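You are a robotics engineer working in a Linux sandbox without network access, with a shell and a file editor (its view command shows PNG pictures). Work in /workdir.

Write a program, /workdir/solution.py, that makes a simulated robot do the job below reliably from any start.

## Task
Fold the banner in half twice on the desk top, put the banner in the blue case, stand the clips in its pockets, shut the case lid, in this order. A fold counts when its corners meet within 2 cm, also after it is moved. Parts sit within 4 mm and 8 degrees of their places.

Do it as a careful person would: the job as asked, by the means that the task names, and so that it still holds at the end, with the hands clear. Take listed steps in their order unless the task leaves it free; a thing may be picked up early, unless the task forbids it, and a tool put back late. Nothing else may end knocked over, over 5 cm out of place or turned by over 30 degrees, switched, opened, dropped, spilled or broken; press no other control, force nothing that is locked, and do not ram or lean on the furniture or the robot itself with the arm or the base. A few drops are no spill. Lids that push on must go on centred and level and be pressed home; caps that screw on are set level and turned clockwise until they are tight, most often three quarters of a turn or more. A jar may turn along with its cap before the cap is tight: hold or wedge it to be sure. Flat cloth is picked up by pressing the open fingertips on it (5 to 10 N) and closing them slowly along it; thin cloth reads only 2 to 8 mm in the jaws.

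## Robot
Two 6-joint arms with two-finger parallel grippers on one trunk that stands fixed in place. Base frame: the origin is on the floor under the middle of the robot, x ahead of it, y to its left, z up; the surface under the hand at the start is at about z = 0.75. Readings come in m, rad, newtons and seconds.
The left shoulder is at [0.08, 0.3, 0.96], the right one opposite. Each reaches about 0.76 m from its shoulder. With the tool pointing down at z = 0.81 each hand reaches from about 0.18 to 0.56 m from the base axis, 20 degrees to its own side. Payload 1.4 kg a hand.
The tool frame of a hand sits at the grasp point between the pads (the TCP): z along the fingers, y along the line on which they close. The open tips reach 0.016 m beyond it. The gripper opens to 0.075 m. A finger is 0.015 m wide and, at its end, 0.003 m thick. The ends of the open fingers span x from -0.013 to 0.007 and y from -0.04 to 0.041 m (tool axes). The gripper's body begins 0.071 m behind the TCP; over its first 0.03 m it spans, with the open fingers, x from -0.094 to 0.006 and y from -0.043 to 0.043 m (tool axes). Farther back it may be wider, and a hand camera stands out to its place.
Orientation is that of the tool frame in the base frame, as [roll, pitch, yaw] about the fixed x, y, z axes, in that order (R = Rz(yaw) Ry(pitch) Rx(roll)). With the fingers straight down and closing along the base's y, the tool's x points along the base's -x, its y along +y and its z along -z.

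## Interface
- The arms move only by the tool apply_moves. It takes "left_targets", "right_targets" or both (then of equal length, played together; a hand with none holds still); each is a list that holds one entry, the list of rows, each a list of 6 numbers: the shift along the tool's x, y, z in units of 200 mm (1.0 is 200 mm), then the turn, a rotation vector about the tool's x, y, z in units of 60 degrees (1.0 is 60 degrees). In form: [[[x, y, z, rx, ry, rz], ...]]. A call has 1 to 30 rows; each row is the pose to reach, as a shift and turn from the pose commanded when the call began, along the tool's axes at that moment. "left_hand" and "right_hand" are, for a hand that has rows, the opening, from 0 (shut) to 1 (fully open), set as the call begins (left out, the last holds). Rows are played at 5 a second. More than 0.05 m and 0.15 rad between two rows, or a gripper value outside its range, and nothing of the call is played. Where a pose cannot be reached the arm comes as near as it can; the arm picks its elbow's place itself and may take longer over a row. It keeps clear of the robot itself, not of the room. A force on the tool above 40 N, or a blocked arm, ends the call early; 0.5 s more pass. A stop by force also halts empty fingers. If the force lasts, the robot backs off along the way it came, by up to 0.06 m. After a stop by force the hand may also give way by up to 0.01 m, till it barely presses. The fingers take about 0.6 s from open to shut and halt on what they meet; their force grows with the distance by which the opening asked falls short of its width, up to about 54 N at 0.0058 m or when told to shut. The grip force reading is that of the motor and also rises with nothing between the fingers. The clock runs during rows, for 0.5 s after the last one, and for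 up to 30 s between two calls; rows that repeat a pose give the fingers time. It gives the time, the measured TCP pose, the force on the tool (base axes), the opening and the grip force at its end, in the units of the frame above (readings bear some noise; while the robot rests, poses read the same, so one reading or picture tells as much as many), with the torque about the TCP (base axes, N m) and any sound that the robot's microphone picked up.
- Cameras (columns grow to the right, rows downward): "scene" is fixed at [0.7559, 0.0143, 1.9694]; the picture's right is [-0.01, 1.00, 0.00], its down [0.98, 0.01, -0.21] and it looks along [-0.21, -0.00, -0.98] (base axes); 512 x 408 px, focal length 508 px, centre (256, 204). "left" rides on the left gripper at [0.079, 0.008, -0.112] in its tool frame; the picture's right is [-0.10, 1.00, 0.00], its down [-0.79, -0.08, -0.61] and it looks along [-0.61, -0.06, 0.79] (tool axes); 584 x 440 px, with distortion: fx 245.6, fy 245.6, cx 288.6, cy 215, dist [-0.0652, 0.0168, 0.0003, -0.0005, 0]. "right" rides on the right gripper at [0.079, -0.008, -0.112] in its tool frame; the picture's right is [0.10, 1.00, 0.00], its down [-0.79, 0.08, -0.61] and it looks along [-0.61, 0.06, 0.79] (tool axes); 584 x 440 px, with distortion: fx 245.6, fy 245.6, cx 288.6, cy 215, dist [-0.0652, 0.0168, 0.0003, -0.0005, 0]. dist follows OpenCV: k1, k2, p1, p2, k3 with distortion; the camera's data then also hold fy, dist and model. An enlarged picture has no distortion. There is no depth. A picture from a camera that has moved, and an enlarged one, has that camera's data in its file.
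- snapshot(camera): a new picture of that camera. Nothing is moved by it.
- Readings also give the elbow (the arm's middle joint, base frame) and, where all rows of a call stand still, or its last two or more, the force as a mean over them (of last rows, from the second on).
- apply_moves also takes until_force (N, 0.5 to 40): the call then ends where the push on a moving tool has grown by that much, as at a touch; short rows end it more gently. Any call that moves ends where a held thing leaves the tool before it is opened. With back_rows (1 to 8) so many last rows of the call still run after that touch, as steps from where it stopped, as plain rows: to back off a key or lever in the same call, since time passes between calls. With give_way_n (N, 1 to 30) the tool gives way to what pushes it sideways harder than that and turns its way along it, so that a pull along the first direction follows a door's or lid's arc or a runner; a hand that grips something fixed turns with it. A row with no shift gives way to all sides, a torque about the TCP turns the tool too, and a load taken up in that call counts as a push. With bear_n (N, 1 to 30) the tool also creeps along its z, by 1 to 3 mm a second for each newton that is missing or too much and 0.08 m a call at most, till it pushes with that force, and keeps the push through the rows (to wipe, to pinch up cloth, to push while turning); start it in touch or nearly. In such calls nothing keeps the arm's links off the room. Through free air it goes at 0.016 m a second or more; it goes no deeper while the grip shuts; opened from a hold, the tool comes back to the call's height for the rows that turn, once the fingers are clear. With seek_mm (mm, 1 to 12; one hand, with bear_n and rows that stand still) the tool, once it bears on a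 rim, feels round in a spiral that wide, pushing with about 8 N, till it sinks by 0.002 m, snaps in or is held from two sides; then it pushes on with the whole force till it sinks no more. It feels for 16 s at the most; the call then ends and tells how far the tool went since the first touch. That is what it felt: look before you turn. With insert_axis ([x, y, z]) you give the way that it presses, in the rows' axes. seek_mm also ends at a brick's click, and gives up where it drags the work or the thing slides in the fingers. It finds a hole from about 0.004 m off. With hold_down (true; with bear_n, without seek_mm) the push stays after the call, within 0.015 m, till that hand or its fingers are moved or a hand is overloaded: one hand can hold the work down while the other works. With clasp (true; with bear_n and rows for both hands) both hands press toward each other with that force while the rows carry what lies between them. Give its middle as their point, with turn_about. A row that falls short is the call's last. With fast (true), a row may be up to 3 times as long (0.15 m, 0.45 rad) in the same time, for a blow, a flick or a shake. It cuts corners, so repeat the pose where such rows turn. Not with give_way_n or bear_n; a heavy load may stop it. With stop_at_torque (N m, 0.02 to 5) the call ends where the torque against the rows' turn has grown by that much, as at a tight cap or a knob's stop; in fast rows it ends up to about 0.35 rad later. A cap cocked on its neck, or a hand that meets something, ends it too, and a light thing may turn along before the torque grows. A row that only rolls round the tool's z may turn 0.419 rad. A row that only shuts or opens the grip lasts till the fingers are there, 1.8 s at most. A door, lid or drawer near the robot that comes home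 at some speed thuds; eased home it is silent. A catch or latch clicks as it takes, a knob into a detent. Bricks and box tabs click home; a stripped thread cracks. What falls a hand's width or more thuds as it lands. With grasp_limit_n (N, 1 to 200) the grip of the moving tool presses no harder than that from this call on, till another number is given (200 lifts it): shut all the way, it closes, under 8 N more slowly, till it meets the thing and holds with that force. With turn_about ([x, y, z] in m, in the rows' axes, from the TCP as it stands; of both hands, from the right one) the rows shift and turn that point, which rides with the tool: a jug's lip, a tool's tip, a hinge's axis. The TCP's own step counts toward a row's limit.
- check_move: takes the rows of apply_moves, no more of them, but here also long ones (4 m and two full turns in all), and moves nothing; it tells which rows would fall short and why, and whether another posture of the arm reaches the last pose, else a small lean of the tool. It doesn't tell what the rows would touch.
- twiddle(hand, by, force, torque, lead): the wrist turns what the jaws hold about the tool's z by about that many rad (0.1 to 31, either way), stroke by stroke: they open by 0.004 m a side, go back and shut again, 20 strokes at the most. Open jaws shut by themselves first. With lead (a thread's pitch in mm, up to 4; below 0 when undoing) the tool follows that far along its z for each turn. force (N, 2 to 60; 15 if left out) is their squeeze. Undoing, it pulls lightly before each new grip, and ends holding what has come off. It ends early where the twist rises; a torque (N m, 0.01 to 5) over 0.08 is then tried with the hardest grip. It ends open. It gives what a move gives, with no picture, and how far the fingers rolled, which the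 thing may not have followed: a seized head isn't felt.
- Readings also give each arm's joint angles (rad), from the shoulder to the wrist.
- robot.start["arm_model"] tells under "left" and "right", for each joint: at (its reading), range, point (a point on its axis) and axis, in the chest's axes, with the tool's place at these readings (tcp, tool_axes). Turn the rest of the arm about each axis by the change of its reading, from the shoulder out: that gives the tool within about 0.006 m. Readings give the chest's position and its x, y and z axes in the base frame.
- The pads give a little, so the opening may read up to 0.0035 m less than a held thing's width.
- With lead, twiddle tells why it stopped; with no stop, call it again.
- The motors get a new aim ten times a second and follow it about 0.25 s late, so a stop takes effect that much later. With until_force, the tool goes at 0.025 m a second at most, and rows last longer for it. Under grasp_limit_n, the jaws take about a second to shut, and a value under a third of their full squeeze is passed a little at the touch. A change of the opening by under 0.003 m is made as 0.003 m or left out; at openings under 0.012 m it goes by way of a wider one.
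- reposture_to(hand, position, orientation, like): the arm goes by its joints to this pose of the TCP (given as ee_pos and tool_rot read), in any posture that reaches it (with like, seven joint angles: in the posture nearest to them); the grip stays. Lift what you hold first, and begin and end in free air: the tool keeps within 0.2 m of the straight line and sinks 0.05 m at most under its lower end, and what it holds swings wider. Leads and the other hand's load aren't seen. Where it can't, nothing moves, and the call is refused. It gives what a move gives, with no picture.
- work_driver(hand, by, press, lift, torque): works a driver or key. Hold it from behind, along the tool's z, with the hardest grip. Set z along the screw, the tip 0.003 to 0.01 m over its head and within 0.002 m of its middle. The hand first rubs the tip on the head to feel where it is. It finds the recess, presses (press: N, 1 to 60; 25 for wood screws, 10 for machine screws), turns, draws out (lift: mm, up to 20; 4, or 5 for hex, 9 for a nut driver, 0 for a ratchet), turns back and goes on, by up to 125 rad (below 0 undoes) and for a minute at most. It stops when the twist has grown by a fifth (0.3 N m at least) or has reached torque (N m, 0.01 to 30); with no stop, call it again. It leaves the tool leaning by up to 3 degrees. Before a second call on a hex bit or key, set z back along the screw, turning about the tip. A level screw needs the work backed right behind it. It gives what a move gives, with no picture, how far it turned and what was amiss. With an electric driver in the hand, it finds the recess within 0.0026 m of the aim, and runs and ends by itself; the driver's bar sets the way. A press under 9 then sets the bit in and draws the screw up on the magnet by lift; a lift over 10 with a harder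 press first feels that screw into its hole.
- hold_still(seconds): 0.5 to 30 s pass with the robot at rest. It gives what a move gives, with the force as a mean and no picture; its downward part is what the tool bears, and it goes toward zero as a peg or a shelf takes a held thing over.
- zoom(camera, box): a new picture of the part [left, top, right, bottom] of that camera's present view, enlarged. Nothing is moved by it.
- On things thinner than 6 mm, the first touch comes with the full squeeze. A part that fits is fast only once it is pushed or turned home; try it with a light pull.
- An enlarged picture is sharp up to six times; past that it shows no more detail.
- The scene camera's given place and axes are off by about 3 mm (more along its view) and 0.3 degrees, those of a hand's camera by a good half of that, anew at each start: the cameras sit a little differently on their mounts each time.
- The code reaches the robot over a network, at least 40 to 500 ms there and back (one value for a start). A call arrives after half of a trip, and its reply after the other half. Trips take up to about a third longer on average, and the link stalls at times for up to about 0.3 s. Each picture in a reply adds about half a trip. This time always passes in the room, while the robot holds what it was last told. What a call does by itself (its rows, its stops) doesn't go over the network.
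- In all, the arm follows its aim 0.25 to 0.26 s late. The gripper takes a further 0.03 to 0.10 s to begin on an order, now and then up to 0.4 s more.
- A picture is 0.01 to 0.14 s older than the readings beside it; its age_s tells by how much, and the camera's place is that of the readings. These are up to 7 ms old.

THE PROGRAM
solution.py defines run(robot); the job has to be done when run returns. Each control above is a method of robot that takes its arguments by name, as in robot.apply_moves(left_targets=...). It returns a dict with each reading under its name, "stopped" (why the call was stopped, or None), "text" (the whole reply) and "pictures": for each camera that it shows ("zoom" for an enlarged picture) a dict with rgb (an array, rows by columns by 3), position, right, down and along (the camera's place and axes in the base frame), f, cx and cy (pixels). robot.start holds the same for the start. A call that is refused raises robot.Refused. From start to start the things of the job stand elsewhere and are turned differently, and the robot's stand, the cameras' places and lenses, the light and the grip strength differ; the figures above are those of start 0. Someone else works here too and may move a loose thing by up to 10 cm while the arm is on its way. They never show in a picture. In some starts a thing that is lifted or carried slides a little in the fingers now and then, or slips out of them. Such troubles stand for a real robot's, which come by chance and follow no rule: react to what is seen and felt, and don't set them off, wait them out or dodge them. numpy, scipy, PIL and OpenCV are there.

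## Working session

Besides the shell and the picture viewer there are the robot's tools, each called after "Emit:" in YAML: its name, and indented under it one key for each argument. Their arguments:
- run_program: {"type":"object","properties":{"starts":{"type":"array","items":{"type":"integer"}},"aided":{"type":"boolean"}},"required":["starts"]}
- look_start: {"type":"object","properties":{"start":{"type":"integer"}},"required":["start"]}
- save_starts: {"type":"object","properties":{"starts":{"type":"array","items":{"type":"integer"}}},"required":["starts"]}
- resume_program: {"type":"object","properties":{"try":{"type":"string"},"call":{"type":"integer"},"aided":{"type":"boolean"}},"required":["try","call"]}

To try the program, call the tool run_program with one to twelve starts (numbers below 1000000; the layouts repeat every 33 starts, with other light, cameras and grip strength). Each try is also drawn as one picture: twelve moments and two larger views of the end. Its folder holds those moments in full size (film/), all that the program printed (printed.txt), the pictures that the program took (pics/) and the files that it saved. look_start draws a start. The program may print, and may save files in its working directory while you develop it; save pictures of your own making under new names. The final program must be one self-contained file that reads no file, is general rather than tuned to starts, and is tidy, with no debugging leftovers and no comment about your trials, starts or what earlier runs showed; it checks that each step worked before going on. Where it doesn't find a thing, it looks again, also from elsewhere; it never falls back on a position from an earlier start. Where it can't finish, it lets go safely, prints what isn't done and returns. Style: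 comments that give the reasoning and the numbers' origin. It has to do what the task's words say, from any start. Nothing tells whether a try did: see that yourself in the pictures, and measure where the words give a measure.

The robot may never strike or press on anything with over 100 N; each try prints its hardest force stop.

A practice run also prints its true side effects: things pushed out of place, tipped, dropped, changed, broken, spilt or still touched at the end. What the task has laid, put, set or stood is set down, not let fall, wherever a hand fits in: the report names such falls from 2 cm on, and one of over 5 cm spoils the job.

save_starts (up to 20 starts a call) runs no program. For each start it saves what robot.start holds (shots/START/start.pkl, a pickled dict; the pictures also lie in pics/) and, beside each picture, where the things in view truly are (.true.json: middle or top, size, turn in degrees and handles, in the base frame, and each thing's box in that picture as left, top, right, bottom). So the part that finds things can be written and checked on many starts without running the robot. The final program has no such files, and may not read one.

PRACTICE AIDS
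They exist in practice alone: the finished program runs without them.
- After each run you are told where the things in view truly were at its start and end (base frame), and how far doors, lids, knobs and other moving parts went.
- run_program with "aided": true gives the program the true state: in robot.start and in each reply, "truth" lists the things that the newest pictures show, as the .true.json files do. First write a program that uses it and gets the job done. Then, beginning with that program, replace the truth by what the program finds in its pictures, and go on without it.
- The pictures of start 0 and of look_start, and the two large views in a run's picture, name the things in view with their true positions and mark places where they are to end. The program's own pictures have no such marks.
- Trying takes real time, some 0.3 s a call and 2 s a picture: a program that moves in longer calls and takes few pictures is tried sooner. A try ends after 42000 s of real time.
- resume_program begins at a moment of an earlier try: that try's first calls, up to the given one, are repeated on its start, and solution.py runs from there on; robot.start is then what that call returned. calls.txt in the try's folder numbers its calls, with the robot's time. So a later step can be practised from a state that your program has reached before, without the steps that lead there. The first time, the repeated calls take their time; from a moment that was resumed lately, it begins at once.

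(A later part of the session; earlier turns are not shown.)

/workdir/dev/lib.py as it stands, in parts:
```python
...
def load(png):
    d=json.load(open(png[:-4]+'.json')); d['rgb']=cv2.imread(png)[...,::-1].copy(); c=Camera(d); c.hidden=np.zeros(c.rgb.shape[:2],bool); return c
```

```bash
cd /workdir && cat src/70_clips.py src/80_lid.py; cat dev/e15.py
```

```text
# ---------------------------------------------------------------------------------------------
# The clips
# ---------------------------------------------------------------------------------------------

CLIP_GRIP_HEIGHT = 0.016  # of the fingertips over the clip's foot: they stay above the pockets' frame
CLIP_HOVER = 0.045  # from here the hand camera sees all of the clip past the fingers
CLIP_PACE = 0.25  # a clip that slips out at this speed is too slow to topple
# A pocket leaves 1.2 mm a side and the arm hits a place to about 2 mm, so the clip goes in leaning, one corner first.
POCKET_LEAN, POCKET_ENTRY = 0.14, 0.0035


class Hold:
    """A way for a hand to hold a clip: the hand's yaw and tilt, and the clip's yaw against the hand's."""

    def __init__(self, hand, yaw, tilt, twist, opening):
        self.hand, self.yaw, self.tilt, self.twist, self.opening = hand, yaw, tilt, twist, opening
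        self.high = 0.0  # how much higher than planned the fingers took it

    def pose(self, place, yaw, rise=0.0):
        """The hand's pose when the held clip stands at a place. Tilted fingers reach a little past its middle."""
        axes = tool(yaw, self.tilt)
        past, lower = (0.006 * self.tilt, 0.004) if self.tilt else (-0.003, 0.0)
        return at(place + past * heading(yaw), CLIP_GRIP_HEIGHT - lower + rise) - TIP * axes[:, 2], axes


class PocketView:
    """A pocket and the held clip as one picture shows both, so that the errors of arm and camera drop out.

    The seat is the shift of the clip's foot from the TCP and its turn, in the tool's axes.
    """

    def __init__(self, floor, axes, seat, hand_pose):
        self.floor, self.axes, self.seat = floor, axes, seat
        self.off = (hand_pose[0] + hand_pose[1] @ seat[:3] - floor) @ axes

    def pose(self, yaw, shift, height, lean=(0, 0)):
        """The hand's pose with the clip's foot this far from the pocket's floor, and its top leaning that way."""
        axes = self.axes @ turn(np.append(across(lean), 0)) @ tool(yaw) @ turn(-self.seat[3:])
        return self.floor + self.axes @ np.append(shift, height) - axes @ self.seat[:3], axes


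class ClipHands(Crew):
    """Picks clips up, moves them about the desk and stands them in the pockets."""

    def __init__(self, arms, eyes):
        super().__init__(arms, eyes)
        self.others, self.outline = [], np.zeros((0, 2))  # the clips and the banner that a hand has to keep off

    def survey(self, count):
        """The clips on the desk; if the scene camera shows fewer than so many, the hands' cameras look too."""
        self.park()
        clips = self.eyes.clips()
        for camera in self.other_views() if len(clips) < count else ():
            clips += [new for new in self.eyes.clips(camera)
                      if new.match > 0.6 and all(norm(new.place - clip.place) > 0.035 for clip in clips)]
            if len(clips) >= count:
                break
        return clips

    def room(self, hand, pose, opening):
        """How far fingers, gripper and camera stay from the case and from what lies on the desk, taken as 35 mm high."""
        fingers = [[x, side * (opening / 2 + 0.006), 0.008, 0.007] for side in (-1, 1) for x in (-0.008, 0.003)]
        spheres = np.vstack([fingers, HAND_SPHERES[[0, 1, 2, 3, 8, 9]]])
        middles = pose[0] + spheres[:, :3] @ pose[1].T
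        things = np.vstack([self.outline] + [other.solid().edges()[0][:, :2] for other in self.others])
        level = np.linalg.norm(middles[:, None, :2] - things, axis=-1).min(1, initial=1)
        gaps = np.hypot(level, np.maximum(middles[:, 2] - DESK_Z - 0.035, 0)) - spheres[:, 3]
        return min(gaps.min(), self.case.clearance(hand, pose), off_trunk(hand, pose))

    def hold_for(self, hand, clip, then=None):
        """The best way to take a clip, with which the hand can also stand it at the place then; None if there is none.

        The right hand takes it as the pockets need it: upright and across its width.
        """
        out, best, least = outward(hand, clip.place), None, np.inf
        ways = product(range(4), (0, -0.25, 0.25, -0.5, 0.5), np.arange(0, 0.91, 0.1))
        for quarter, off, tilt in ways if hand == "left" else product((0, 2), [0], [0]):
            yaw = out + wrap(clip.yaw + quarter * np.pi / 2 + off - out)
            cost = 1.2 * (quarter % 2) + 4 * abs(off) + 2 * tilt + 0.3 * abs(yaw - out)
            if cost > least or abs(yaw - out) > MOST_TWIST:
                continue
            width = 2 * (CLIP_HALF[0] * abs(np.sin(yaw - clip.yaw)) + CLIP_HALF[1] * abs(np.cos(yaw - clip.yaw)))
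            hold = Hold(hand, yaw, tilt, quarter * np.pi / 2, width + (0.01 if clip.foot > 0 else 0.018))
            poses = [hold.pose(clip.place, yaw)] + ([] if then is None else [hold.pose(then, outward(hand, then))])
            if min(joint_room(hand, *pose) for pose in poses) > 0.05:
                cost += 200 * max(0.0, 0.008 - self.room(hand, poses[0], hold.opening))
                if cost < least:
                    best, least = hold, cost
        return best

    def sight(self, hand, clip):
        """The clip nearest to an expected one as the hand's camera shows it, or None."""
        camera = self.eyes.from_hand(hand)
        patches = [patch for patch in orange_patches(camera) if norm(patch[0] - clip.place) < 0.15]
        if not patches:
            return None
        seen = fit_clip(camera, *min(patches, key=lambda patch: norm(patch[0] - clip.place)), clip.foot, 0.005)
        log('sight', hand[0], mm(seen.place - clip.place), round(np.degrees(seen.yaw)), 'foot', mm(seen.foot), round(seen.match, 2))
        return seen if seen.match > 0.45 else None

    def pick(self, hand, clip, then=None):
        """Returns the hold, or None if the clip wasn't got. It may have been moved meanwhile, so the hand looks first."""
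        arms = self.arms
        for _ in range(3):
            self.others = [other for other in self.others if norm(other.place - clip.place) > 0.022]
            hold = self.hold_for(hand, clip, then)
            if hold is None:
                return None
            self.travel({hand: within_reach(hand, hold.pose(clip.place, hold.yaw, CLIP_HOVER))}, {hand: hold.opening}, wait=1)
            seen = self.sight(hand, clip)
            if seen is None:
                return None
            turned = wrap(seen.yaw - clip.yaw, np.pi)
            if norm(seen.place - clip.place) < 0.02 and abs(turned) < 0.25:
                break
            clip = Clip(*seen.place, seen.yaw, clip.foot)
        else:
            return None
        hold.yaw += turned
        arms.go(hand, within_reach(hand, hold.pose(seen.place, hold.yaw, seen.foot + 0.025)), speed=0.1, wait=1)
        lag = (arms.aim[hand][0] - arms.pose(hand)[0])[:2]
        arms.go(hand, hold.pose(seen.place + lag, hold.yaw, seen.foot), speed=0.06)
        log('pick', hand[0], mm(seen.place), 'yaw', round(np.degrees(hold.yaw)), 'tilt', round(hold.tilt, 1), 'twist', round(hold.twist, 1), 'off', mm(arms.pose(hand)[0] - hold.pose(seen.place, hold.yaw, seen.foot)[0]))
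        arms.grip({hand: 0.0}, grasp_limit_n=30)
        hold.high = arms.pose(hand)[0][2] - hold.pose(seen.place, hold.yaw, seen.foot)[0][2]
        log('gap', arms.gap(hand))
        if self.has_clip(hand):
            return hold
        arms.grip({hand: hold.opening})
        return None

    def has_clip(self, hand):
        return 0.019 < self.arms.gap(hand) < 0.05

    def put(self, hold, place, yaw):
        """Stand the held clip on the desk, with the hand at the given yaw. Returns whether it came along."""
        arms, hand = self.arms, hold.hand
        if self.travel({hand: within_reach(hand, hold.pose(place, yaw, 0.02))}, height=0.09, pace=CLIP_PACE):
            arms.grip({hand: 0.0})
        if not self.has_clip(hand):
            return False
        # Aiming a little into the desk, the soft arm makes sure that the clip stands before the fingers open.
        arms.go(hand, within_reach(hand, hold.pose(place, yaw, 0.012)), hold.pose(place, yaw, hold.high - 0.005), speed=[0.15, 0.05])
        log('put', hand[0], mm(place), 'off', mm(arms.pose(hand)[0] - hold.pose(place, yaw, hold.high)[0]), arms.state[hand + '_force'])
        arms.grip({hand: hold.opening})
        arms.go(hand, within_reach(hand, hold.pose(place, yaw, 0.04)), speed=0.12)
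        return True

    def clear_lane(self):
        """Move the clips that stand where the banner has to be spread into a row at the desk top's left end."""
        side, moved = self.eyes.first_case.place[1], False
        for _ in range(8):
            clips = self.survey(len(POCKET_YS))
            self.outline = self.eyes.banner().line[::5]
            inside = [clip for clip in clips if clip.place[1] < side + 0.72
                      and (clip.place[0] < self.edge + 0.4 or np.linalg.norm(self.outline - clip.place, axis=1).min(initial=1) < 0.05)]
            if not inside:
                break
            clip = max(inside, key=lambda clip: clip.place[1] - clip.place[0])
            self.others = [other for other in clips if other is not clip]
            spots = [np.array([self.edge + x, side + y]) for y in (0.785, 0.86) for x in np.arange(0.045, 0.34, 0.01)]
            spot = next(spot for spot in spots if all(norm(spot - other.place) > 0.068 for other in self.others))
            hold = self.pick("left", clip, spot)
            if hold:
                self.put(hold, spot, outward("left", spot))
            moved = True
        self.outline = self.outline[:0]
        return moved

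    def set_out(self, hold):
        """Stand the held clip where the right hand can take it upright. Returns it, or None if it was lost."""
        best, least = None, np.inf
        for x, y in product(np.arange(0.05, 0.3, 0.02), np.arange(0.21, 0.6, 0.02)):
            place = np.array([self.edge + x, self.case.place[1] + y])
            cost = max(norm(place - ARM_ROOT["right"]) - 0.42, 0) * 20 + norm(place - ARM_ROOT[hold.hand])
            if cost < least and all(norm(place - other.place) > 0.085 for other in self.others):
                # Its length is to point toward the right arm, as far as the hand's yaw allows.
                out = outward(hold.hand, place)
                yaw = out + np.clip(wrap(outward("right", place) + hold.twist - out, np.pi), hold.tilt - 1.3, 1.3 - hold.tilt)
                pose = hold.pose(place, yaw)
                if joint_room(hold.hand, *pose) > 0.1 and self.room(hold.hand, pose, hold.opening) > 0.01:
                    best, least = (place, yaw), cost
        return Clip(*best[0], best[1] - hold.twist) if self.put(hold, *best) else None

    def view_pocket(self, pocket, seat):
        """What the right hand's camera shows of a pocket and the held clip, or None."""
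        camera, (point, axes) = self.eyes.from_hand("right"), self.arms.pose("right")
        case = self.eyes.case_from("right", camera)
        if case is None:
            return None
        screen = CASE_BODY.placed(*case).as_screen()
        seat, _, match = fit_edges(lambda v: (CLIP.placed(point + axes @ v[:3], axes @ turn(v[3:]) @ POINTING_DOWN) + screen, camera),
                                   seat, [0.003, 0.002, 0.002, 0.01, 0.04, 0.01], orangeness(camera.rgb), (14, 7, 4, 3), camera.hidden)
        view = PocketView(case[0] + case[1] @ [POCKET_X, pocket, CASE_FLOOR], case[1], seat, (point, axes))
        log('  seat', (seat[:3] * 1000).round(1), np.degrees(seat[3:]).round(1), round(match, 2), 'off', (view.off * 1000).round(1))
        dbg_pocket(self, pocket)
        return view if match > 0.35 else None

    def insert(self, hold, pocket, yaw):
        """Stand the clip that the right hand holds in a pocket; yaw is the hand's against the case. Returns whether it is in."""
        arms = self.arms
        seat = np.array([-0.003, 0, TIP + CLIP_GRIP_HEIGHT + hold.high, 0, 0, 0])
        above = self.case.point([POCKET_X, pocket, seat[2] + CASE_RIM + 0.012]), tool(self.case.yaw + yaw)
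        if self.travel({"right": above}, height=0.095, wait=1, pace=CLIP_PACE):
            return False
        view = self.view_pocket(pocket, seat)
        # Leaning away from the case's near wall and toward its middle keeps the fingers off the walls.
        way = np.array([1.0, -np.sign(pocket)])
        lean, entry = POCKET_LEAN * way, -POCKET_ENTRY * way
        for attempt in range(4):
            if view is None:
                return False
            if attempt:
                arms.go("right", view.pose(yaw, view.off[:2], 0.028), speed=0.06)
            arms.go("right", view.pose(yaw, entry * [0, 1], 0.03, lean), view.pose(yaw, entry, 0.02, lean), speed=0.05, wait=1)
            view = self.view_pocket(pocket, view.seat)
            if view is None:
                return False
            lag = (arms.aim["right"][0] - arms.pose("right")[0])[:2]
            # The low corner dips in; sliding on, it meets the pocket's two walls, and the clip's far edges clear the frame.
            steps = [(entry, 0.012, lean), (entry, 0.003, lean), (entry * [-1.3, 1], 0.001, lean), (entry * [-0.9, -1.3], -0.001, lean),
                     (entry * -0.4, -0.005, 0.3 * lean), (0 * entry, -0.007, 0 * lean)]
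            for step in dbg_steps(self, pocket, steps):
                arms.go("right", *[view.pose(yaw, shift + lag, *rest) for shift, *rest in step], speed=0.02)
            view = self.view_pocket(pocket, view.seat)
            if view and view.off[2] < 0.0035:
                arms.go("right", view.pose(yaw, view.off[:2], 0), speed=0.03)
                arms.grip({"right": 0.031})
                arms.go("right", raised(arms.aim["right"], 0.05), speed=0.08)
                return True
        return False

    def stands_in(self, clip, pocket):
        off = self.case.local(at(clip.place, 0))[:2] - [POCKET_X, pocket]
        return np.abs(off).max() < 0.0035 and abs(wrap(clip.yaw - self.case.yaw - np.pi / 2, np.pi)) < 0.12 and clip.match > 0.6

    def stand_clips(self):
        """Each clip goes from the left hand over the desk to the right one, which alone reaches all pockets."""
        for _ in range(12):
            self.park()
            self.locate_case()
            inside = self.eyes.clips_at_case()
            # The hand faces the way that its wrist turns most easily, and has the filled pockets behind it.
            side = 1 if outward("right", self.case.point([POCKET_X, 0, 0])) > self.case.yaw else -1
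            empty = [pocket for pocket in POCKET_YS[::side] if not any(self.stands_in(clip, pocket) for clip in inside)]
            if not empty:
                return
            astray = [clip for clip in inside if not any(self.stands_in(clip, pocket) for pocket in POCKET_YS)]
            self.others = astray or self.survey(len(empty))
            if not self.others:
                raise Trouble("a clip is not to be seen")
            clip = min(self.others, key=lambda clip: norm(clip.place - ARM_ROOT["right"]))
            if not astray and norm(clip.place - ARM_ROOT["right"]) > 0.46:
                hold = self.pick("left", min(self.others, key=lambda clip: norm(clip.place - ARM_ROOT["left"])))
                clip = hold and self.set_out(hold)
                self.park()
            hold = clip and self.pick("right", clip)
            if hold and not self.insert(hold, empty[0], side * np.pi / 2) and self.has_clip("right"):
                self.set_out(hold)
        raise Trouble("not all clips would go into the pockets")
# ---------------------------------------------------------------------------------------------
# The lid
# ---------------------------------------------------------------------------------------------

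TAB_GRIP = 0.273  # from the hinge; the fingertips, 12 mm past this, then miss the lid's edge as the tab swings round
MOST_PRESS = 36  # newtons, just under the arm's own force stop


class LidHand(Crew):
    """Takes the tab by its sides, so that it can pivot between the pads, and eases the lid down."""

    def on_tab(self, angle, shift, back=0.0):
        """The right hand's pose with the ends of its pads on the tab, drawn back along the fingers by so much."""
        tab = Case(*self.case.place, self.case.yaw, angle).on_lid(TAB_GRIP) + shift
        for tilt in np.arange(0.7 * min(angle, 1.0), 1.5, 0.02):
            axes = tool(self.case.yaw, tilt)
            point = tab - axes @ [-0.003, 0, 0.004]
            if joint_room("right", point, axes) > 0.12:
                break
        return point - back * axes[:, 2], axes

    def lower(self):
        arms, case = self.arms, self.case
        self.travel({"right": self.on_tab(case.lid, 0, 0.07)}, {"right": FULL_GAP}, wait=1)
        seen, tab = self.eyes.case_from("right", self.eyes.from_hand("right")), case.on_lid(TAB_GRIP)
        shift = seen[0] + seen[1] @ case.local(tab) - tab if seen else np.zeros(3)
        arms.go("right", self.on_tab(case.lid, shift), speed=0.08, wait=1)
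        arms.settle(["right"], 0.002, 2)
        dbg_lid(self, 'at tab', shift)
        arms.grip({"right": 0.0}, grasp_limit_n=25)
        if arms.gap("right") > TAB_HALF:
            path = [self.on_tab(share * case.lid + 0.04, share * shift) for share in np.linspace(1, 0, 19)[1:]]
            arms.go("right", *path, speed=[0.13] * 16 + [0.08] * 2)
        dbg_lid(self, 'down', shift)
        arms.grip({"right": FULL_GAP})
        point, axes = arms.aim["right"]
        arms.go("right", within_reach("right", (point - 0.05 * axes[:, 2], axes)), speed=0.12)

    def press(self):
        """Press the lid home, within the case's outline so that the case doesn't tip. Returns whether the catch clicked."""
        arms, clicks = self.arms, self.arms.clicks
        spot, axes = self.case.point([0.013 - CASE_HALF, 0, HINGE[2] + 0.002 + TIP]), tool(self.case.yaw)
        self.travel({"right": (spot + UP * 0.04, axes)}, {"right": 0.0}, wait=2)
        for depth in np.arange(0, 0.1, 0.008):
            stopped = arms.go("right", (spot - UP * depth, axes), speed=0.03)
            log('lid press', mm(depth), mm(arms.pose("right")[0] - spot), arms.state['right_force'], arms.clicks)
            if stopped or arms.clicks > clicks or arms.state["right_force"][2] > MOST_PRESS - 5:
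                break
        arms.go("right", (spot + UP * 0.05, axes), speed=0.1)
        return arms.clicks > clicks

    def look_at_lid(self):
        self.park()
        guesses = [Case(*self.case.place, self.case.yaw, np.radians(angle)) for angle in (0, 75, 90, 105)]
        if not (self.eyes.check_case(*guesses) or self.eyes.check_case(*guesses)):
            self.locate_case()

    def shut_lid(self):
        for _ in range(4):
            clicks = self.arms.clicks
            if self.case.lid > 0.5:
                self.lower()
                self.look_at_lid()
            if self.case.lid < 0.5:
                clicked = self.arms.clicks > clicks or self.press()
                self.look_at_lid()
                if clicked or abs(self.case.lid) < 0.02:
                    return
        raise Trouble("the lid would not shut")
VARS=[dict(lean=(.14,.14),entry=(3.5,3.5),press=3,over=6),
      dict(lean=(.14,.14),entry=(3.5,3.5),press=6,over=10),
      dict(lean=(.2,.16),entry=(5,5),press=3,over=7),
      dict(lean=(.1,.08),entry=(3,3),press=4,over=7)]
def truth_off(s,pocket):
    T=s.eyes.robot.last.get('truth',[]); c=[t for t in T if t['name']=='blue case']; cl=[t for t in T if 'clip' in t['name']]
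    q=s.arms.pose('right')[0]; t=min(cl,key=lambda t:norm(np.array(t['centre'])-q))
    o=np.array(c[0]['centre'][:2]) if c else s.case.place
    return np.array(t['centre'])-[o[0]+POCKET_X,o[1]+pocket,.769],t['tilt'],o
def trial(s,seat,pocket,yaw,v):
    arms=s.arms; P=VARS[v]
    above=s.case.point([POCKET_X,pocket,seat[2]+0.034]),tool(s.case.yaw+yaw)
    arms.go('right',raised(above,.008),above,speed=.1,wait=1)
    view=s.view_pocket(pocket,seat)
    if view is None: log('no view'); return seat,False
    way=np.array([1.0,-np.sign(pocket)]); lean=np.array(P['lean'])*way; entry=-np.array(P['entry'])*way/1000
    c=.0125*P['lean'][0]+.02*P['lean'][1]; d1=(.02625-P['entry'][0]/1000)*P['lean'][0]; d2=(.04125-P['entry'][1]/1000)*P['lean'][1]
    top=.011+c; press=P['press']/1000; over=P['over']/1000*way
    arms.go('right',view.pose(yaw,entry,top+.012,lean),view.pose(yaw,entry,top+.005,lean),speed=.04,wait=1)
    view=s.view_pocket(pocket,view.seat)
    if view is None: log('no view'); return seat,False
    t0=truth_off(s,pocket)
    lag=arms.aim['right'][0]-arms.pose('right')[0]
    steps=[(entry,top-min(d1,d2)-press,lean),([over[0],entry[1]],top-max(d1,d2)-press,lean),(over*[.7,1],top-max(d1,d2)-press-.002,lean),(.0012*way,c-press,lean),(0*way,-press,0*lean)]
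    tr=[]
    for shift,h,l in steps:
        p,R=view.pose(yaw,shift,h,l)
        arms.go('right',(p+lag,R),speed=.025)
        q,R=arms.pose('right'); f=(q+R@view.seat[:3]-view.floor)@view.axes
        tr.append(mm(f*[*way,1])+'F%.0f'%arms.state['right_force'][2])
    v2=s.view_pocket(pocket,view.seat); t1=truth_off(s,pocket)
    ok=t1[0][2]<.003
    log('TRIAL v',v,'p',pocket,'OK' if ok else 'FAIL','lag',mm(lag),'seen',mm(view.off*[*way,1]),' '.join(tr),'end seen',v2 and mm(v2.off),'true',mm(t1[0]),t1[1],'case',mm(t1[2]-t0[2]),'seat',v2 and np.degrees(v2.seat[3:]).round().tolist())
    return (v2 or view).seat,ok
def motion(robot,a,e,n):
    s=ClothHands(a,e)
    D={16:[((551,163),-13,.1),((319,-3),87,0)],1:[((554,374),19,0),((360,262),75,.6)],5:[((630,191),3,.4),((430,155),35,.7)],22:[((476,140),-79,.2),((597,9),22,.6)]}[n]
    goals={h:(at(np.array(p)/1000,.058),tool(np.radians(y),t)) for h,(p,y,t) in zip(HANDS,D)}
    rows={h:s.route(h,g,.12,.5) for h,g in goals.items()}
    m=max(map(len,rows.values())); log('gaps',[round(1000*between_arms({h:r[min(i,len(r)-1)] for h,r in rows.items()})) for i in range(m)],'trunk',[round(1000*min(off_trunk(h,p) for p in r)) for h,r in rows.items()],'room',[round(min(joint_room(h,*p) for p in r),2) for h,r in rows.items()])
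    s.travel(goals,{h:.04 for h in HANDS},.12,wait=1); show(a,'at')
    log('FULL',a.state['text'][:1200])
    s.park(); show(a,'parked')
    t=a.state['time']
    for h in HANDS:
        p,R=a.sent[h]
        try: a.state=robot.reposture_to(hand=h,position=p.tolist(),orientation=Rotation.from_matrix(R).as_euler('xyz').tolist())
        except robot.Refused as x: log('refused',x)
    show(a,'reposture')
    a.follow({h:[raised(PARKED[h],-.03),PARKED[h]] for h in HANDS}); show(a,'after')
def main(robot):
    CAP[0]=260
    n=which(robot); a,e=begin(robot); s=ClipHands(a,e)
    if n in(1,5,16,22): motion(robot,a,e,n)
    s.outline=e.banner().line[::5]
    side=1 if outward("right",s.case.point([POCKET_X,0,0]))>s.case.yaw else -1
    for _ in range(3):
        s.others=s.survey(4)
        hold=s.pick('left',min(s.others,key=lambda c:norm(c.place-ARM_ROOT['left'])))
        s.outline=s.outline[:0] if False else s.outline
        if hold: break
    # hand over before the case
    best=None
    for x,y in product(np.arange(.04,.3,.02),np.arange(.17,.6,.02)):
        place=np.array([s.edge+x,s.case.place[1]+y]); out=outward('left',place)
        yaw=out+np.clip(wrap(outward("right",place)+hold.twist-out,np.pi),hold.tilt-1.3,1.3-hold.tilt); pose=hold.pose(place,yaw)
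        if joint_room('left',*pose)>.1 and s.room('left',pose,hold.opening)>.008 and np.linalg.norm(s.outline-place,axis=1).min()>.04 and cv2.pointPolygonTest(s.outline.astype(np.float32),tuple(place),False)<0:
            d=norm(place-ARM_ROOT['right'])
            if best is None or abs(d-.4)<best[0]: best=(abs(d-.4),place,yaw)
    s.put(hold,best[1],best[2]); s.park()
    hold=s.pick('right',Clip(*best[1],best[2]-hold.twist))
    if hold is None: log('no clip'); s.park(); LidHand(a,e).shut_lid(); return
    if n%2: a.grip({'right':0.},grasp_limit_n=50)
    seat=np.array([-0.003,0,TIP+CLIP_GRIP_HEIGHT+hold.high,0,0,0]); yaw=side*np.pi/2
    s.travel({'right':(s.case.point([POCKET_X,POCKET_YS[0],seat[2]+.06]),tool(s.case.yaw+yaw))},height=.095,pace=CLIP_PACE)
    k=n
    while a.state['time']<190 and s.has_clip('right'):
        k+=1; pocket=POCKET_YS[(k//4+k)%4]
        seat,ok=trial(s,seat,pocket,yaw,k%4)
        if ok and a.state['time']>170:
            a.grip({'right':.031}); a.go('right',raised(a.aim['right'],.06),speed=.08); break
        a.go('right',raised(a.aim['right'],.04),speed=.08)
    if s.has_clip('right'): s.put(hold,best[1],outward('right',best[1]))
    s.park(); s.locate_case(); e.clips_at_case(); tclips(robot)
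    LidHand(a,e).shut_lid(); log('DONE')
```

```bash
cd /workdir && cat dev/mock.py dev/lib.py dev/t5.py; cat dev/views.sh dev/last.sh dev/ps.py; nproc; ls runs | tail -5
```

```text
"""kinematic mock: python3 dev/mock.py START  (runs solution.py)"""
import sys,os,pickle,json,time
os.environ["OMP_NUM_THREADS"]=os.environ["OPENBLAS_NUM_THREADS"]="1"
os.makedirs('/tmp/mock',exist_ok=True)
exec(open('/workdir/solution.py').read())
np.set_printoptions(precision=3,suppress=True,linewidth=200)
class Mock:
    class Refused(Exception): pass
    def __init__(s,n,clipsonly=False):
        s.start=pickle.load(open(f'/workdir/shots/{n}/start.pkl','rb'))
        T=json.load(open(f'/workdir/shots/{n}/pics/000_scene.true.json'))['things']; s.start['truth']=T
        l=[x for x in T if x['name']=='case lid'][0]; s.case=Case(l['pivot'][0]-.131,l['pivot'][1],0)
        s.clips=[[np.array([*x['centre'][:2],.75]),yawed(np.radians(x['yaw']))] for x in T if 'clip' in x['name']]
        s.cmd={h:(np.array(s.start[h+'_ee_pos']),Rotation.from_euler('xyz',s.start[h+'_tool_rot']).as_matrix()) for h in HANDS}
        s.q={h:joints_for(h,*s.cmd[h])[0] for h in HANDS}; s.gap={h:.075 for h in HANDS}; s.held={}; s.t=0
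        s.cam={}
        for h in HANDS:
            p=s.start['pictures'][h]; o,R=s.cmd[h]; s.cam[h]=(R.T@(np.array(p['position'])-o),[R.T@np.array(p[k]) for k in('right','down','along')])
        s.o=s.case.place+[-.175,0]; s.stage=0; s.minclear=1
        s.polys=[[(.12,.47),(.18,.48),(.25,.53),(.33,.5),(.33,.38),(.2,.4),(.17,.45)],[(.12,.24),(.17,.3),(.15,.5),(.07,.5),(.06,.32)],
                 [(.26,.2),(.26,.68),(.03,.53),(.08,.44),(.03,.36)],[(.04,.19),(.3,.22),(.3,.56),(.04,.59)],[(.04,.19),(.34,.19),(.34,.59),(.04,.59)],[(.04,.19),(.19,.19),(.19,.59),(.04,.59)],[(.04,.19),(.19,.19),(.19,.39),(.04,.39)],[(.13,-.1),(.28,-.1),(.28,.1),(.13,.1)]]
    def lp(s,P): return np.array([s.lane.point(*p) for p in P])
    def stripes(s):
        return {3:[[(.026,-.15),(.034,-.15),(.034,.15),(.026,.15)]],4:[[(.026,-.15),(.034,-.15),(.034,.15),(.026,.15)]],5:[[(0,.074),(.15,.074),(.15,.066),(0,.066)]]}.get(s.stage,[])
    def poly(s):
        if s.stage==0: return np.array(s.polys[0])+s.o
        if s.stage==1: p=pose_for('left',s.q['left'])[0][:2]; return p+[(0,-.42),(.06,-.3),(.04,-.12),(-.04,-.12),(-.06,-.3)]
        if s.stage==2: return s.lp([(.24,-.25),(.24,.25),(0,.07),(.05,0),(0,-.07)])
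        if s.stage==3: return s.lp([(0,-.15),(.3,-.15),(.3,.15),(0,.15)])
        if s.stage==4: return s.lp([(0,-.15),(.2,-.15),(.2,.15),(0,.15)])
        if s.stage==5: return s.lp([(0,-.1),(.15,-.1),(.15,.1),(0,.1)])
        return np.array([(.131,-.1),(.281,-.1),(.281,.1),(.131,.1)])+s.o
    def state(s):
        r=dict(time=round(s.t,1),stopped=None,text='',pictures={})
        for h in HANDS:
            p,R=pose_for(h,s.q[h]); r.update({h+'_ee_pos':p.tolist(),h+'_tool_rot':Rotation.from_matrix(R).as_euler('xyz').tolist(),h+'_finger_gap':s.gap[h],h+'_force':[0,0,0],h+'_elbow':arm_spheres(h,(p,R))[0][0].tolist()})
        return r
    def reposture_to(s,hand,position,orientation):
        s.cmd[hand]=(np.array(position),Rotation.from_euler('xyz',orientation).as_matrix()); s.q[hand]=joints_for(hand,*s.cmd[hand])[0]; s.t+=1; return s.state()
    def hold_still(s,seconds): s.t+=seconds; return s.state()
    def apply_moves(s,**k):
        n=0
        for h in HANDS:
            p,R=pose_for(h,s.q[h])
            if h+'_hand' in k and k[h+'_hand']*.075>0.001 and h not in s.held: s.gap[h]=k[h+'_hand']*.075
            if h+'_hand' in k:
                assert h+'_targets' in k
                g=k[h+'_hand']*.075
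                if g==0 and s.gap[h]>0.001 and h not in s.held:
                    near=[c for c in s.clips if norm(c[0]+[0,0,.025]-p)<.03]
                    if near: c=near[0]; s.held[h]=(c,R.T@(c[0]-p),R.T@c[1]); s.gap[h]=.024
                    elif p[2]<.79: s.held[h]='cloth'; s.gap[h]=.002; s.stage+= s.stage in(0,5)
                    elif norm(p-s.case.on_lid(.27))<.02: s.held[h]='lid'; s.gap[h]=.06
                    else: s.gap[h]=0
                elif g>0:
                    s.held.pop(h,None)
                    s.gap[h]=g
            if h+'_targets' in k:
                rows=np.array(k[h+'_targets'][0]); assert 1<=len(rows)<=30 and n in(0,len(rows)); n=len(rows); o,A=s.cmd[h]; last=(o,A)
                for r in rows:
                    pose=(o+A@r[:3]*.2,A@turn(r[3:]*np.pi/3))
                    if stride(last,pose)>(.15 if k.get('fast') else .05): raise s.Refused('row too long')
                    last=pose; q=joints_for(h,*pose)[0]; s.q[h]=np.clip(s.q[h],q-JOINT_DRAG/.8,q+JOINT_DRAG/.8); now=pose_for(h,s.q[h])
                    if s.held.get(h)=='lid': v=s.case.local(now[0])-HINGE; s.case.lid=np.arctan2(v[2],-v[0]); s.case.lid*=s.case.lid>.15
                    c=s.case.clearance(h,now,False)
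                    if c<0.01 and s.held.get(h)!='lid' and s.case.lid>1: log('MOCK near lid',h,round(c,3),now[0].round(3))
                    low=arm_spheres(h,now); z=(low[0][:,2]-low[1])[[5,6,7,8,9,14,15]].min()
                    if z<.757: log('MOCK low',h,round(z,3))
                    bb=np.linalg.norm(np.maximum(np.abs(low[0]-[0,0,.45])-[.163,.44,.4],0),axis=1)-low[1]
                    if bb.min()<0.005: log('MOCK beam',h,round(bb.min(),3),bb.argmin())
                s.cmd[h]=last
                if isinstance(s.held.get(h),tuple): c,dp,dR=s.held[h]; p,R=pose_for(h,s.q[h]); c[0],c[1]=p+R@dp,R@dR; c[0][2]=max(c[0][2],.754 if norm(p[:2]-s.case.place)<.16 else .75)
        a,b=(arm_spheres(h,pose_for(h,s.q[h])) for h in HANDS); d=(np.linalg.norm(a[0][:,None]-b[0],axis=-1)-a[1][:,None]-b[1]).min()
        if d<0.01: log('MOCK arms near',round(d,3))
        s.t+=.2*n+.7; return s.state()
    def render(s,pic,shape):
        pic=dict(pic,rgb=np.zeros(shape+(3,),np.uint8)); c=Camera(pic)
        px=np.stack(np.meshgrid(np.arange(shape[1]),np.arange(shape[0])),-1).reshape(-1,2); rays=c.rays(px)
        rgb=np.tile([150.,135,110],(len(px),1)); depth=np.full(len(px),np.inf)
        cs=s.case.solid()
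        if s.stage>=6: k=np.flatnonzero((cs.paints==1)&(abs(cs.halves[:,1]-POCKET_HALF[1])<1e-4)); cs.middles[k,2]-=.0075
        parts=[(cs,[(150,150,160),(50,95,190)])]+[(CLIP.placed(*k),[0,(210,110,45)]) for k in s.clips]
        parts.append((Solid.of([([-.28,-.025,-.002],[-.258,.025,.002],1)],.01).placed(s.case.point(HINGE),turn([0,s.case.lid,0])),[0,(210,110,45)]))
        for so,col in parts:
            P=c.pixels(so.edges()[0]); m=((px>P.min(0)-9)&(px<P.max(0)+9)).all(1); i=np.flatnonzero(m)
            if len(i)==0: continue
            pa,d=so.trace(c.position,rays[i]); hit=d<depth[i]
            for v in (0,1): rgb[i[hit&(pa==v)]]=col[v]
            depth[i[hit]]=d[hit]
        m=np.zeros(shape,np.uint8); P=s.poly(); P=np.vstack([np.linspace(a,b,9) for a,b in zip(P,np.roll(P,-1,0))]); cv2.fillPoly(m,[(c.pixels([at(p,.003) for p in P])*8).round().astype(np.int32)],1,shift=3)
        rgb[(m.ravel()>0)&((depth==np.inf)|(s.stage>=6))]=(85,50,140)
        for P in s.stripes():
            m=np.zeros(shape,np.uint8); P=s.lp(P); P=np.vstack([np.linspace(a,b,9) for a,b in zip(P,np.roll(P,-1,0))]); cv2.fillPoly(m,[(c.pixels([at(p,.003) for p in P])*8).round().astype(np.int32)],1,shift=3)
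            rgb[(m.ravel()>0)&(depth==np.inf)]=(170,160,190)
        pic['rgb']=cv2.GaussianBlur(rgb.reshape(shape+(3,)),(0,0),.7).astype(np.uint8); return pic
    def reply(s,k,pic):
        s.t+=.2; P=s.poly()
        return dict(time=round(s.t,1),pictures={k:pic},stopped=None,text='',truth=[dict(name='banner',own_corners=[at(p,0).round(3).tolist() for p in (P[[0,0,3,3]] if s.stage==4 else P[[0]*4] if s.stage>=5 else P[:4])],lies_open=0,top_z=0)]+[dict(name='clip',centre=c[0].round(4).tolist(),yaw=round(np.degrees(bearing(c[1][:,0]))),tilt=0) for c in s.clips])
    def snapshot(s,camera):
        pic=dict(s.start['pictures'][camera])
        if camera!='scene':
            p,R=pose_for(camera,s.q[camera]); o,ax=s.cam[camera]; pic.update(position=p+R@o,right=R@ax[0],down=R@ax[1],along=R@ax[2])
        return s.reply(camera,s.render(pic,pic['rgb'].shape[:2]))
    def zoom(s,camera,box):
        p=dict(s.start['pictures']['scene']); k=min(512/(box[2]-box[0]),408/(box[3]-box[1]))
        p['f']*=k; p['cx']=(p['cx']-box[0])*k; p['cy']=(p['cy']-box[1])*k
        if 'fy' in p: p['fy']*=k
        return s.reply('zoom',s.render(p,(int(k*(box[3]-box[1])),int(k*(box[2]-box[0])))))
_sp=ClothHands.span; ClothHands.span=lambda s:min(_sp(s),0.452 if s.arms.robot.r.stage<2 else 0.255)
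_lf=ClothHands.lane_for
def lf(s,*a):
    M.lane=_lf(s,*a); M.stage+=1; log('MOCK stage',M.stage,'lane',mm(M.lane.origin-M.o),round(M.lane.slant,2)); return M.lane
ClothHands.lane_for=lf
n=int(sys.argv[1]); os.makedirs(f'/tmp/mock/{n}',exist_ok=True); os.chdir(f'/tmp/mock/{n}'); os.system('rm -f log.txt view*')
M=Mock(n); M.stage=int(sys.argv[2]) if len(sys.argv)>2 else 0
cv2.setNumThreads(1)
if os.environ.get('CLOTH'): ClipHands.stand_clips=ClipHands.clear_lane=LidHand.shut_lid=lambda s:None
run(M); print(open('log.txt').read() if os.path.exists('log.txt') else '')
import glob,json,pickle,os,sys
exec(''.join(open(f).read() for f in sorted(glob.glob('/workdir/src/*.py')))+open('/workdir/dev/dbg.py').read())
np.set_printoptions(precision=4,suppress=True,linewidth=200)
def log(*x): print(*x)
def load(png):
    d=json.load(open(png[:-4]+'.json')); d['rgb']=cv2.imread(png)[...,::-1].copy(); c=Camera(d); c.hidden=np.zeros(c.rgb.shape[:2],bool); return c
exec(open('/workdir/dev/lib.py').read())
class E: pass
def crew(x,y):
    e=E(); e.case=e.first_case=Case(x,y,0); return Folder(None,e)
for (y,x) in [(-.515,.435),(-.465,.485),(-.315,.435),(-.265,.385),(-.265,.485),(-.215,.435),(-.215,.485),(-.165,.385),(-.165,.435),(-.115,.435)]:
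  c=crew(x,y)
  for end in HANDS:
   for apart in (0.035,0.08,0.12):
    if end=='left' and apart>.04: continue
    s=SIDE[end]; w=SHORT; far=.185
    def strain(lane):
        reaches=[norm(lane.point(far,SIDE[h]*(w/2-.024))-ARM_ROOT[h]) for h in HANDS]+[norm(lane.point(.024,s*(w/2-.024))-ARM_ROOT[OTHER[end]])]
        return sum(max(0,r-.5)**2 for r in reaches)+.03*lane.slant**2+.004*lane.origin[1]
    lane=min(c.lanes(w,.07,far,apart=apart),key=strain)
    near=Tip.square(lane.point(0,s*.15),lane.ahead-s*lane.left); fa=Tip.square(lane.point(.2,s*.15),-lane.ahead-s*lane.left)
    tips=[fa,near] if end=='left' else [near,fa]
    lanes=c.lanes(.2,.07,.135,apart=.06)
    turning=wrap(lanes[0].slant+np.pi/2-bearing(tips[0].place-tips[1].place))
    ch=[c.pinch_choices(h,t,1.2 if h==end else .5,layers=2,later=(lanes[0].point(.03,SIDE[h]*.1),turning)) for h,t in zip(HANDS,tips)]
    p=c.pair_of(*ch)
    print((y,x),end,apart,'lane',mm(lane.origin),round(lane.slant,2),[len(k) for k in ch],p and [(round(np.degrees(q.yaw)),round(q.tilt,1),round(np.degrees(np.arccos(min(1,q.closing@q.tip.inward)))),round(q.cost,1)) for q in p])
#!/bin/bash
# one row per start of the last batch (or batch $2): view*.jpg, scaled to width $1
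cd /workdir; python3 - "$@" <<'P'
import glob,sys,cv2,numpy as np,os
w=int(sys.argv[1]) if len(sys.argv)>1 else 300
B=sys.argv[2] if len(sys.argv)>2 else sorted(os.listdir('runs'))[-1].split('_')[0]
pat=sys.argv[3] if len(sys.argv)>3 else 'view*.jpg'
rows=[]
for R in sorted(glob.glob(f'runs/{B}*')):
    ims=[cv2.imread(f) for f in sorted(glob.glob(R+'/'+pat))]
    if not ims: continue
    h=int(w*ims[0].shape[0]/ims[0].shape[1]); ims=[cv2.resize(i,(w,h),interpolation=cv2.INTER_AREA) for i in ims]
    n=max(1,2400//w)
    for k in range(0,len(ims),n):
        r=np.hstack(ims[k:k+n]); cv2.putText(r,R[5:],(3,14),0,0.5,(0,255,255),1); rows.append(r)
W=max(r.shape[1] for r in rows)
cv2.imwrite('v/a.png',np.vstack([np.pad(r,((0,2),(0,W-r.shape[1]),(0,0))) for r in rows]))
P
#!/bin/bash
# prints log.txt of the last batch of runs (optional grep pattern)
B=$(ls runs | tail -1 | cut -d_ -f1)
for R in runs/${B}_*; do echo "== $R"; cat $R/log.txt 2>/dev/null | grep -E "${1:-.}" | cut -c1-${2:-200}; done
"""ps.py RUN COLS W pattern-list(indices or suffix): contact sheet of a run's pictures -> v/a.png"""
import sys,glob,cv2,numpy as np,os,re
R=sys.argv[1]; cols=int(sys.argv[2]); W=int(sys.argv[3])
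if R=='last': R=sorted(os.listdir('/workdir/runs'))[-1]
fs=[]
for r in R.split(','):
    al=sorted(glob.glob(f'/workdir/runs/{r}/pics/*.png'),key=lambda f:int(os.path.basename(f).split('_')[0]))
    for a in sys.argv[4:]:
        m=re.fullmatch(r'(\d+)-(\d+)(\w*)',a)
        if m: fs+=[f for f in al if int(m[1])<=int(os.path.basename(f).split('_')[0])<=int(m[2]) and m[3] in f.split('/')[-1]]
        elif a.isdigit(): fs+=[f for f in al if int(os.path.basename(f).split('_')[0])==int(a)]
        else: fs+=[f for f in al if re.search(a,os.path.basename(f))]
H=int(W*0.77); ims=[]
for f in fs:
    i=cv2.imread(f)
    if os.environ.get('CROP') and i.shape[1]==584: i=i[110:400,100:480]
    i=cv2.resize(i,(W,H),interpolation=cv2.INTER_AREA); cv2.putText(i,f.split('/')[-3][4:]*(',' in R)+' '+os.path.basename(f)[:-4],(3,12),0,0.45,(0,255,255),1); ims.append(i)
ims+=[ims[0]*0]*(-len(ims)%cols)
cv2.imwrite('/workdir/v/a.png',np.vstack([np.hstack(ims[k:k+cols]) for k in range(0,len(ims),cols)])); print(len(fs))
2
022_start3
023_start16
023_start17
023_start4
023_start5
```

```bash
cd /workdir && for R in runs/020_*; do echo "== $R"; grep -E "ROUND|taut|edge|STOP|pinch" $R/log.txt | cut -c1-120 | head -22; done | head -90; python3 -c "
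import pickle;d=pickle.load(open('shots/0/start.pkl','rb'));print(d.keys())"
```

```text
== runs/020_start0
[83.7|244] ROUND diagonal None
[96.6|327] pinch l [425,129] ang 66 yaw -81 tilt 0.0 askew 0  press -1,1,-2 shut 28,-1,-2 up 22,1,21 gap 0.0018
[120.5|534] STOP apply_moves stopped in row 2 (right hand): the held thing left the tool; the commanded pose is now the 
[122.0|534] pinch r [353,-146] ang 86 yaw 135 tilt 0.0 askew 20  press 2,-3,2 shut 33,-15,2 up 26,-3,28 gap 0.0
[133.2|624] pinch r [353,-146] ang 86 yaw 135 tilt 0.0 askew 20  press -0,-1,1 shut 37,-8,2 up 34,-2,30 gap 0.0018
[144.4|704] taut 491 held 0.5
[159.7|825] ROUND edge 0.5
[172.0|875] pinch l [559,390] ang 46 yaw 62 tilt 0.0 askew 90  press 1,0,-1 shut 2,7,-2 up 5,-4,27 gap 0.0018
[172.0|878] pinch r [349,207] ang 99 yaw 90 tilt 0.4 askew 0  press -5,-2,10 shut 19,13,11 up 18,0,14 gap 0.0
[183.6|956] pinch r [349,207] ang 99 yaw 90 tilt 0.4 askew 0  press 3,7,14 shut 33,21,12 up 28,10,36 gap 0.0015
[190.3|1005] taut 222 held 0.3
[206.8|1120] edge [286,103] [271,-185] off -12 bends 4 missing [6,3]
[206.8|1120] ROUND edge 0.3
[213.2|1144] STOP apply_moves stopped in row 3 (right hand): the force on the tool passed its limit at 44 N (the reading
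[215.0|1153] STOP apply_moves stopped in row 1 (right hand): the force on the tool passed its limit at 55 N (the reading
[216.3|1164] STOP apply_moves stopped in row 1 (right hand): the force on the tool passed its limit at 56 N (the reading
[218.9|1176] pinch l [290,99] ang 103 yaw 41 tilt 0.0 askew 0  press -1,-2,-0 shut -3,-1,-2 up 25,2,30 gap 0.0007
[218.9|1180] pinch r [276,-186] ang 90 yaw 129 tilt 0.0 askew 10  press -3,2,3 shut -8,1,3 up 19,1,23 gap 0.0
[224.7|1228] STOP apply_moves stopped in row 1 (right hand): the force on the tool passed its limit at 40 N (the reading
[225.9|1240] STOP apply_moves stopped in row 1 (right hand): the force on the tool passed its limit at 48 N (the reading
[227.3|1253] STOP apply_moves stopped in row 1 (right hand): the force on the tool passed its limit at 48 N (the reading
[229.9|1266] pinch r [276,-186] ang 90 yaw 129 tilt 0.0 askew 10  press -7,-0,-1 shut 23,-8,4 up 8,2,22 gap 0.002
== runs/020_start1
[50.2|157] ROUND diagonal None
[60.2|218] pinch l [374,95] ang 89 yaw -109 tilt 0.0 askew 0  press -2,-0,1 shut 29,2,1 up 23,2,25 gap 0.0016
[80.0|388] pinch r [385,-151] ang 88 yaw 24 tilt 0.0 askew 30  press 0,1,0 shut 8,-0,0 up 20,-1,23 gap 0.0018
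[86.5|462] taut 485 held 0.5
[100.3|554] ROUND edge 0.5
[110.3|601] pinch l [532,401] ang 41 yaw 52 tilt 0.0 askew 80  press 1,0,1 shut 4,4,-1 up 2,-0,19 gap 0.0
[110.3|603] pinch r [347,210] ang 99 yaw 93 tilt 0.5 askew 0  press -4,1,8 shut 28,15,9 up 20,3,20 gap 0.0002
[118.5|662] pinch l [532,401] ang 41 yaw 52 tilt 0.0 askew 80  press -0,-0,1 shut 9,5,-1 up 5,-1,20 gap 0.0
[118.5|663] pinch r [347,210] ang 99 yaw 93 tilt 0.5 askew 0  press -1,1,9 shut 23,14,8 up 23,4,18 gap 0.0014
[125.2|697] ROUND diagonal None
[134.1|741] pinch l [547,396] ang 48 yaw 57 tilt 0.0 askew 80  press 0,-0,-0 shut 3,2,-0 up 4,-2,17 gap 0.0002
[142.2|789] pinch l [547,396] ang 48 yaw 57 tilt 0.0 askew 80  press 1,1,-1 shut -10,1,-1 up 2,-0,17 gap 0.0026
[159.0|947] STOP apply_moves stopped in row 1 (right hand): the held thing left the tool; the commanded pose is now the 
[163.1|964] pinch r [349,-100] ang 84 yaw -18 tilt 0.0 askew 0  press -3,5,0 shut 22,-2,1 up 27,-4,27 gap 0.0018
[168.8|1014] taut 437 held 0.5
[182.7|1120] ROUND edge 0.5
[193.1|1175] pinch l [554,374] ang 38 yaw 19 tilt 0.0 askew 80  press -1,2,2 shut 2,10,2 up 5,4,28 gap 0.0016
[193.1|1176] pinch r [360,262] ang 93 yaw 75 tilt 0.6 askew 0  press 3,3,45 shut 24,-14,19 up 28,-2,94 gap 0.0
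[201.2|1241] pinch r [360,262] ang 93 yaw 75 tilt 0.6 askew 0  press -1,-2,45 shut 23,-13,25 up 38,-8,91 gap 0.0
[207.6|1271] ROUND diagonal None
[216.1|1316] pinch l [530,391] ang 72 yaw -15 tilt 0.0 askew 0  press -0,1,1 shut 9,4,1 up 20,3,27 gap 0.0016
[236.9|1473] pinch r [452,-153] ang 87 yaw 36 tilt 0.0 askew 40  press -2,-1,27 shut 15,-2,24 up 22,-3,72 gap 0.0
== runs/020_start10
[92.1|298] ROUND diagonal None
[105.8|407] pinch l [608,110] ang 73 yaw 4 tilt 0.4 askew 0  press -5,-14,3 shut 9,-22,5 up 17,2,14 gap 0.0018
[130.9|600] pinch r [418,116] ang 125 yaw -7 tilt 0.4 askew 0  press 2,-1,4 shut 32,-13,8 up 27,-4,33 gap 0.0014
[136.6|644] taut 331 held 0.4
[153.1|782] ROUND diagonal 0.4
[164.8|846] pinch l [419,238] ang 88 yaw 49 tilt 0.0 askew 0  press -1,0,-2 shut 21,3,-2 up 24,1,25 gap 0.0015
[189.7|1018] pinch r [354,-50] ang 87 yaw -35 tilt 0.0 askew 0  press -1,1,-0 shut 30,-3,0 up 25,0,27 gap 0.0022
[198.9|1089] taut 456 held 0.5
[215.3|1197] ROUND edge 0.5
[229.2|1265] pinch l [567,452] ang 110 yaw -7 tilt 0.2 askew 0  press -6,8,1 shut 7,12,1 up 17,6,28 gap 0.0018
[229.2|1270] pinch r [351,273] ang 94 yaw 88 tilt 0.7 askew 0  press 4,5,10 shut 26,14,9 up 19,0,17 gap 0.0018
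[237.7|1332] taut 248 held 0.3
[254.3|1454] edge [360,191] [340,-92] off -16 bends 3 missing [2,0]
== runs/020_start13
[63.1|183] ROUND diagonal None
[75.4|248] pinch l [471,357] ang 33 yaw -29 tilt 0.0 askew 90  press -0,-0,2 shut -15,-1,1 up -6,-2,20 gap 0.0075
[94.3|451] ROUND diagonal None
[103.4|497] STOP apply_moves stopped in row 1 (left hand): the force on the tool passed its limit at 40 N (the readings 
[105.5|509] pinch l [295,367] ang 83 yaw -71 tilt 0.0 askew 0  press -5,1,-2 shut 11,4,2 up 23,-2,25 gap 0.0024
[129.5|693] pinch r [394,157] ang 122 yaw 14 tilt 0.4 askew 0  press -1,1,5 shut 26,-18,6 up 16,-8,19 gap 0.0017
[137.4|766] taut 430 held 0.5
[153.6|886] ROUND edge 0.5
[162.7|931] STOP apply_moves stopped in row 1 (left hand): the force on the tool passed its limit at 43 N (the readings 
[165.1|940] pinch l [278,231] ang 96 yaw -78 tilt 0.0 askew 0  press -9,1,-0 shut -11,2,1 up 15,-1,23 gap 0.0112
[165.1|943] pinch r [524,100] ang 61 yaw 32 tilt 0.5 askew 30  press -0,-2,6 shut -2,-10,8 up 20,-2,24 gap 0.002
[183.6|1071] taut 539 held 0.5
    laid = self.hang_and_lay(SHORT if edges else DIAGONAL) if holding else None
== runs/020_start16
[57.9|178] ROUND diagonal None
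[68.7|226] pinch l [422,-46] ang 46 yaw -13 tilt 0.1 askew 80  press 1,0,4 shut -3,1,2 up 6,-4,15 gap 0.0018
[89.8|430] pinch r [338,-121] ang 70 yaw 16 tilt 0.0 askew 0  press -1,1,-5 shut 17,-4,-4 up 23,-6,26 gap 0.0009
[98.3|503] taut 462 held 0.5
[112.0|583] ROUND edge 0.5
[122.4|621] pinch l [551,163] ang 75 yaw -13 tilt 0.1 askew 0  press -2,-8,4 shut 16,-0,3 up 18,-1,42 gap 0.0
[122.4|622] pinch r [319,-3] ang 100 yaw 87 tilt 0.0 askew 0  press 19,12,65 shut 38,7,66 up 69,-66,104 gap 0.0
[133.1|676] pinch l [551,163] ang 75 yaw -13 tilt 0.1 askew 0  press 0,-0,5 shut 26,6,5 up 26,-4,40 gap 0.0015
[133.1|678] pinch r [319,-3] ang 100 yaw 87 tilt 0.0 askew 0  press 19,12,66 shut 43,6,63 up 74,-74,105 gap 0.0006
[147.0|781] taut 527 held 0.5
    laid = self.hang_and_lay(SHORT if edges else DIAGONAL) if holding else None
== runs/020_start2
[49.5|146] ROUND diagonal None
[62.8|214] pinch l [274,196] ang 27 yaw -17 tilt 0.0 askew 90  press 1,-3,3 shut -7,-3,2 up 1,7,26 gap 0.0013
[87.0|434] pinch r [393,-33] ang 50 yaw -14 tilt 0.0 askew 0  press -1,-0,0 shut 25,-8,1 up 22,1,20 gap 0.0016
dict_keys(['stopped', 'text', 'time', 'left_ee_pos', 'left_tool_rot', 'left_force', 'left_ft_torque', 'left_finger_gap', 'left_grasp_force', 'left_joint angles', 'left_elbow', 'right_ee_pos', 'right_tool_rot', 'right_force', 'right_ft_torque', 'right_finger_gap', 'right_grasp_force', 'right_joint angles', 'right_elbow', 'chest position', 'chest axes', 'pictures', 'arm_model'])
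```

```bash
cd /workdir && dev/views.sh 240 020 'view0[1-9].jpg' && python3 -c "
import cv2;i=cv2.imread('v/a.png');print(i.shape)"
```

```text
(2232, 2160, 3)
```

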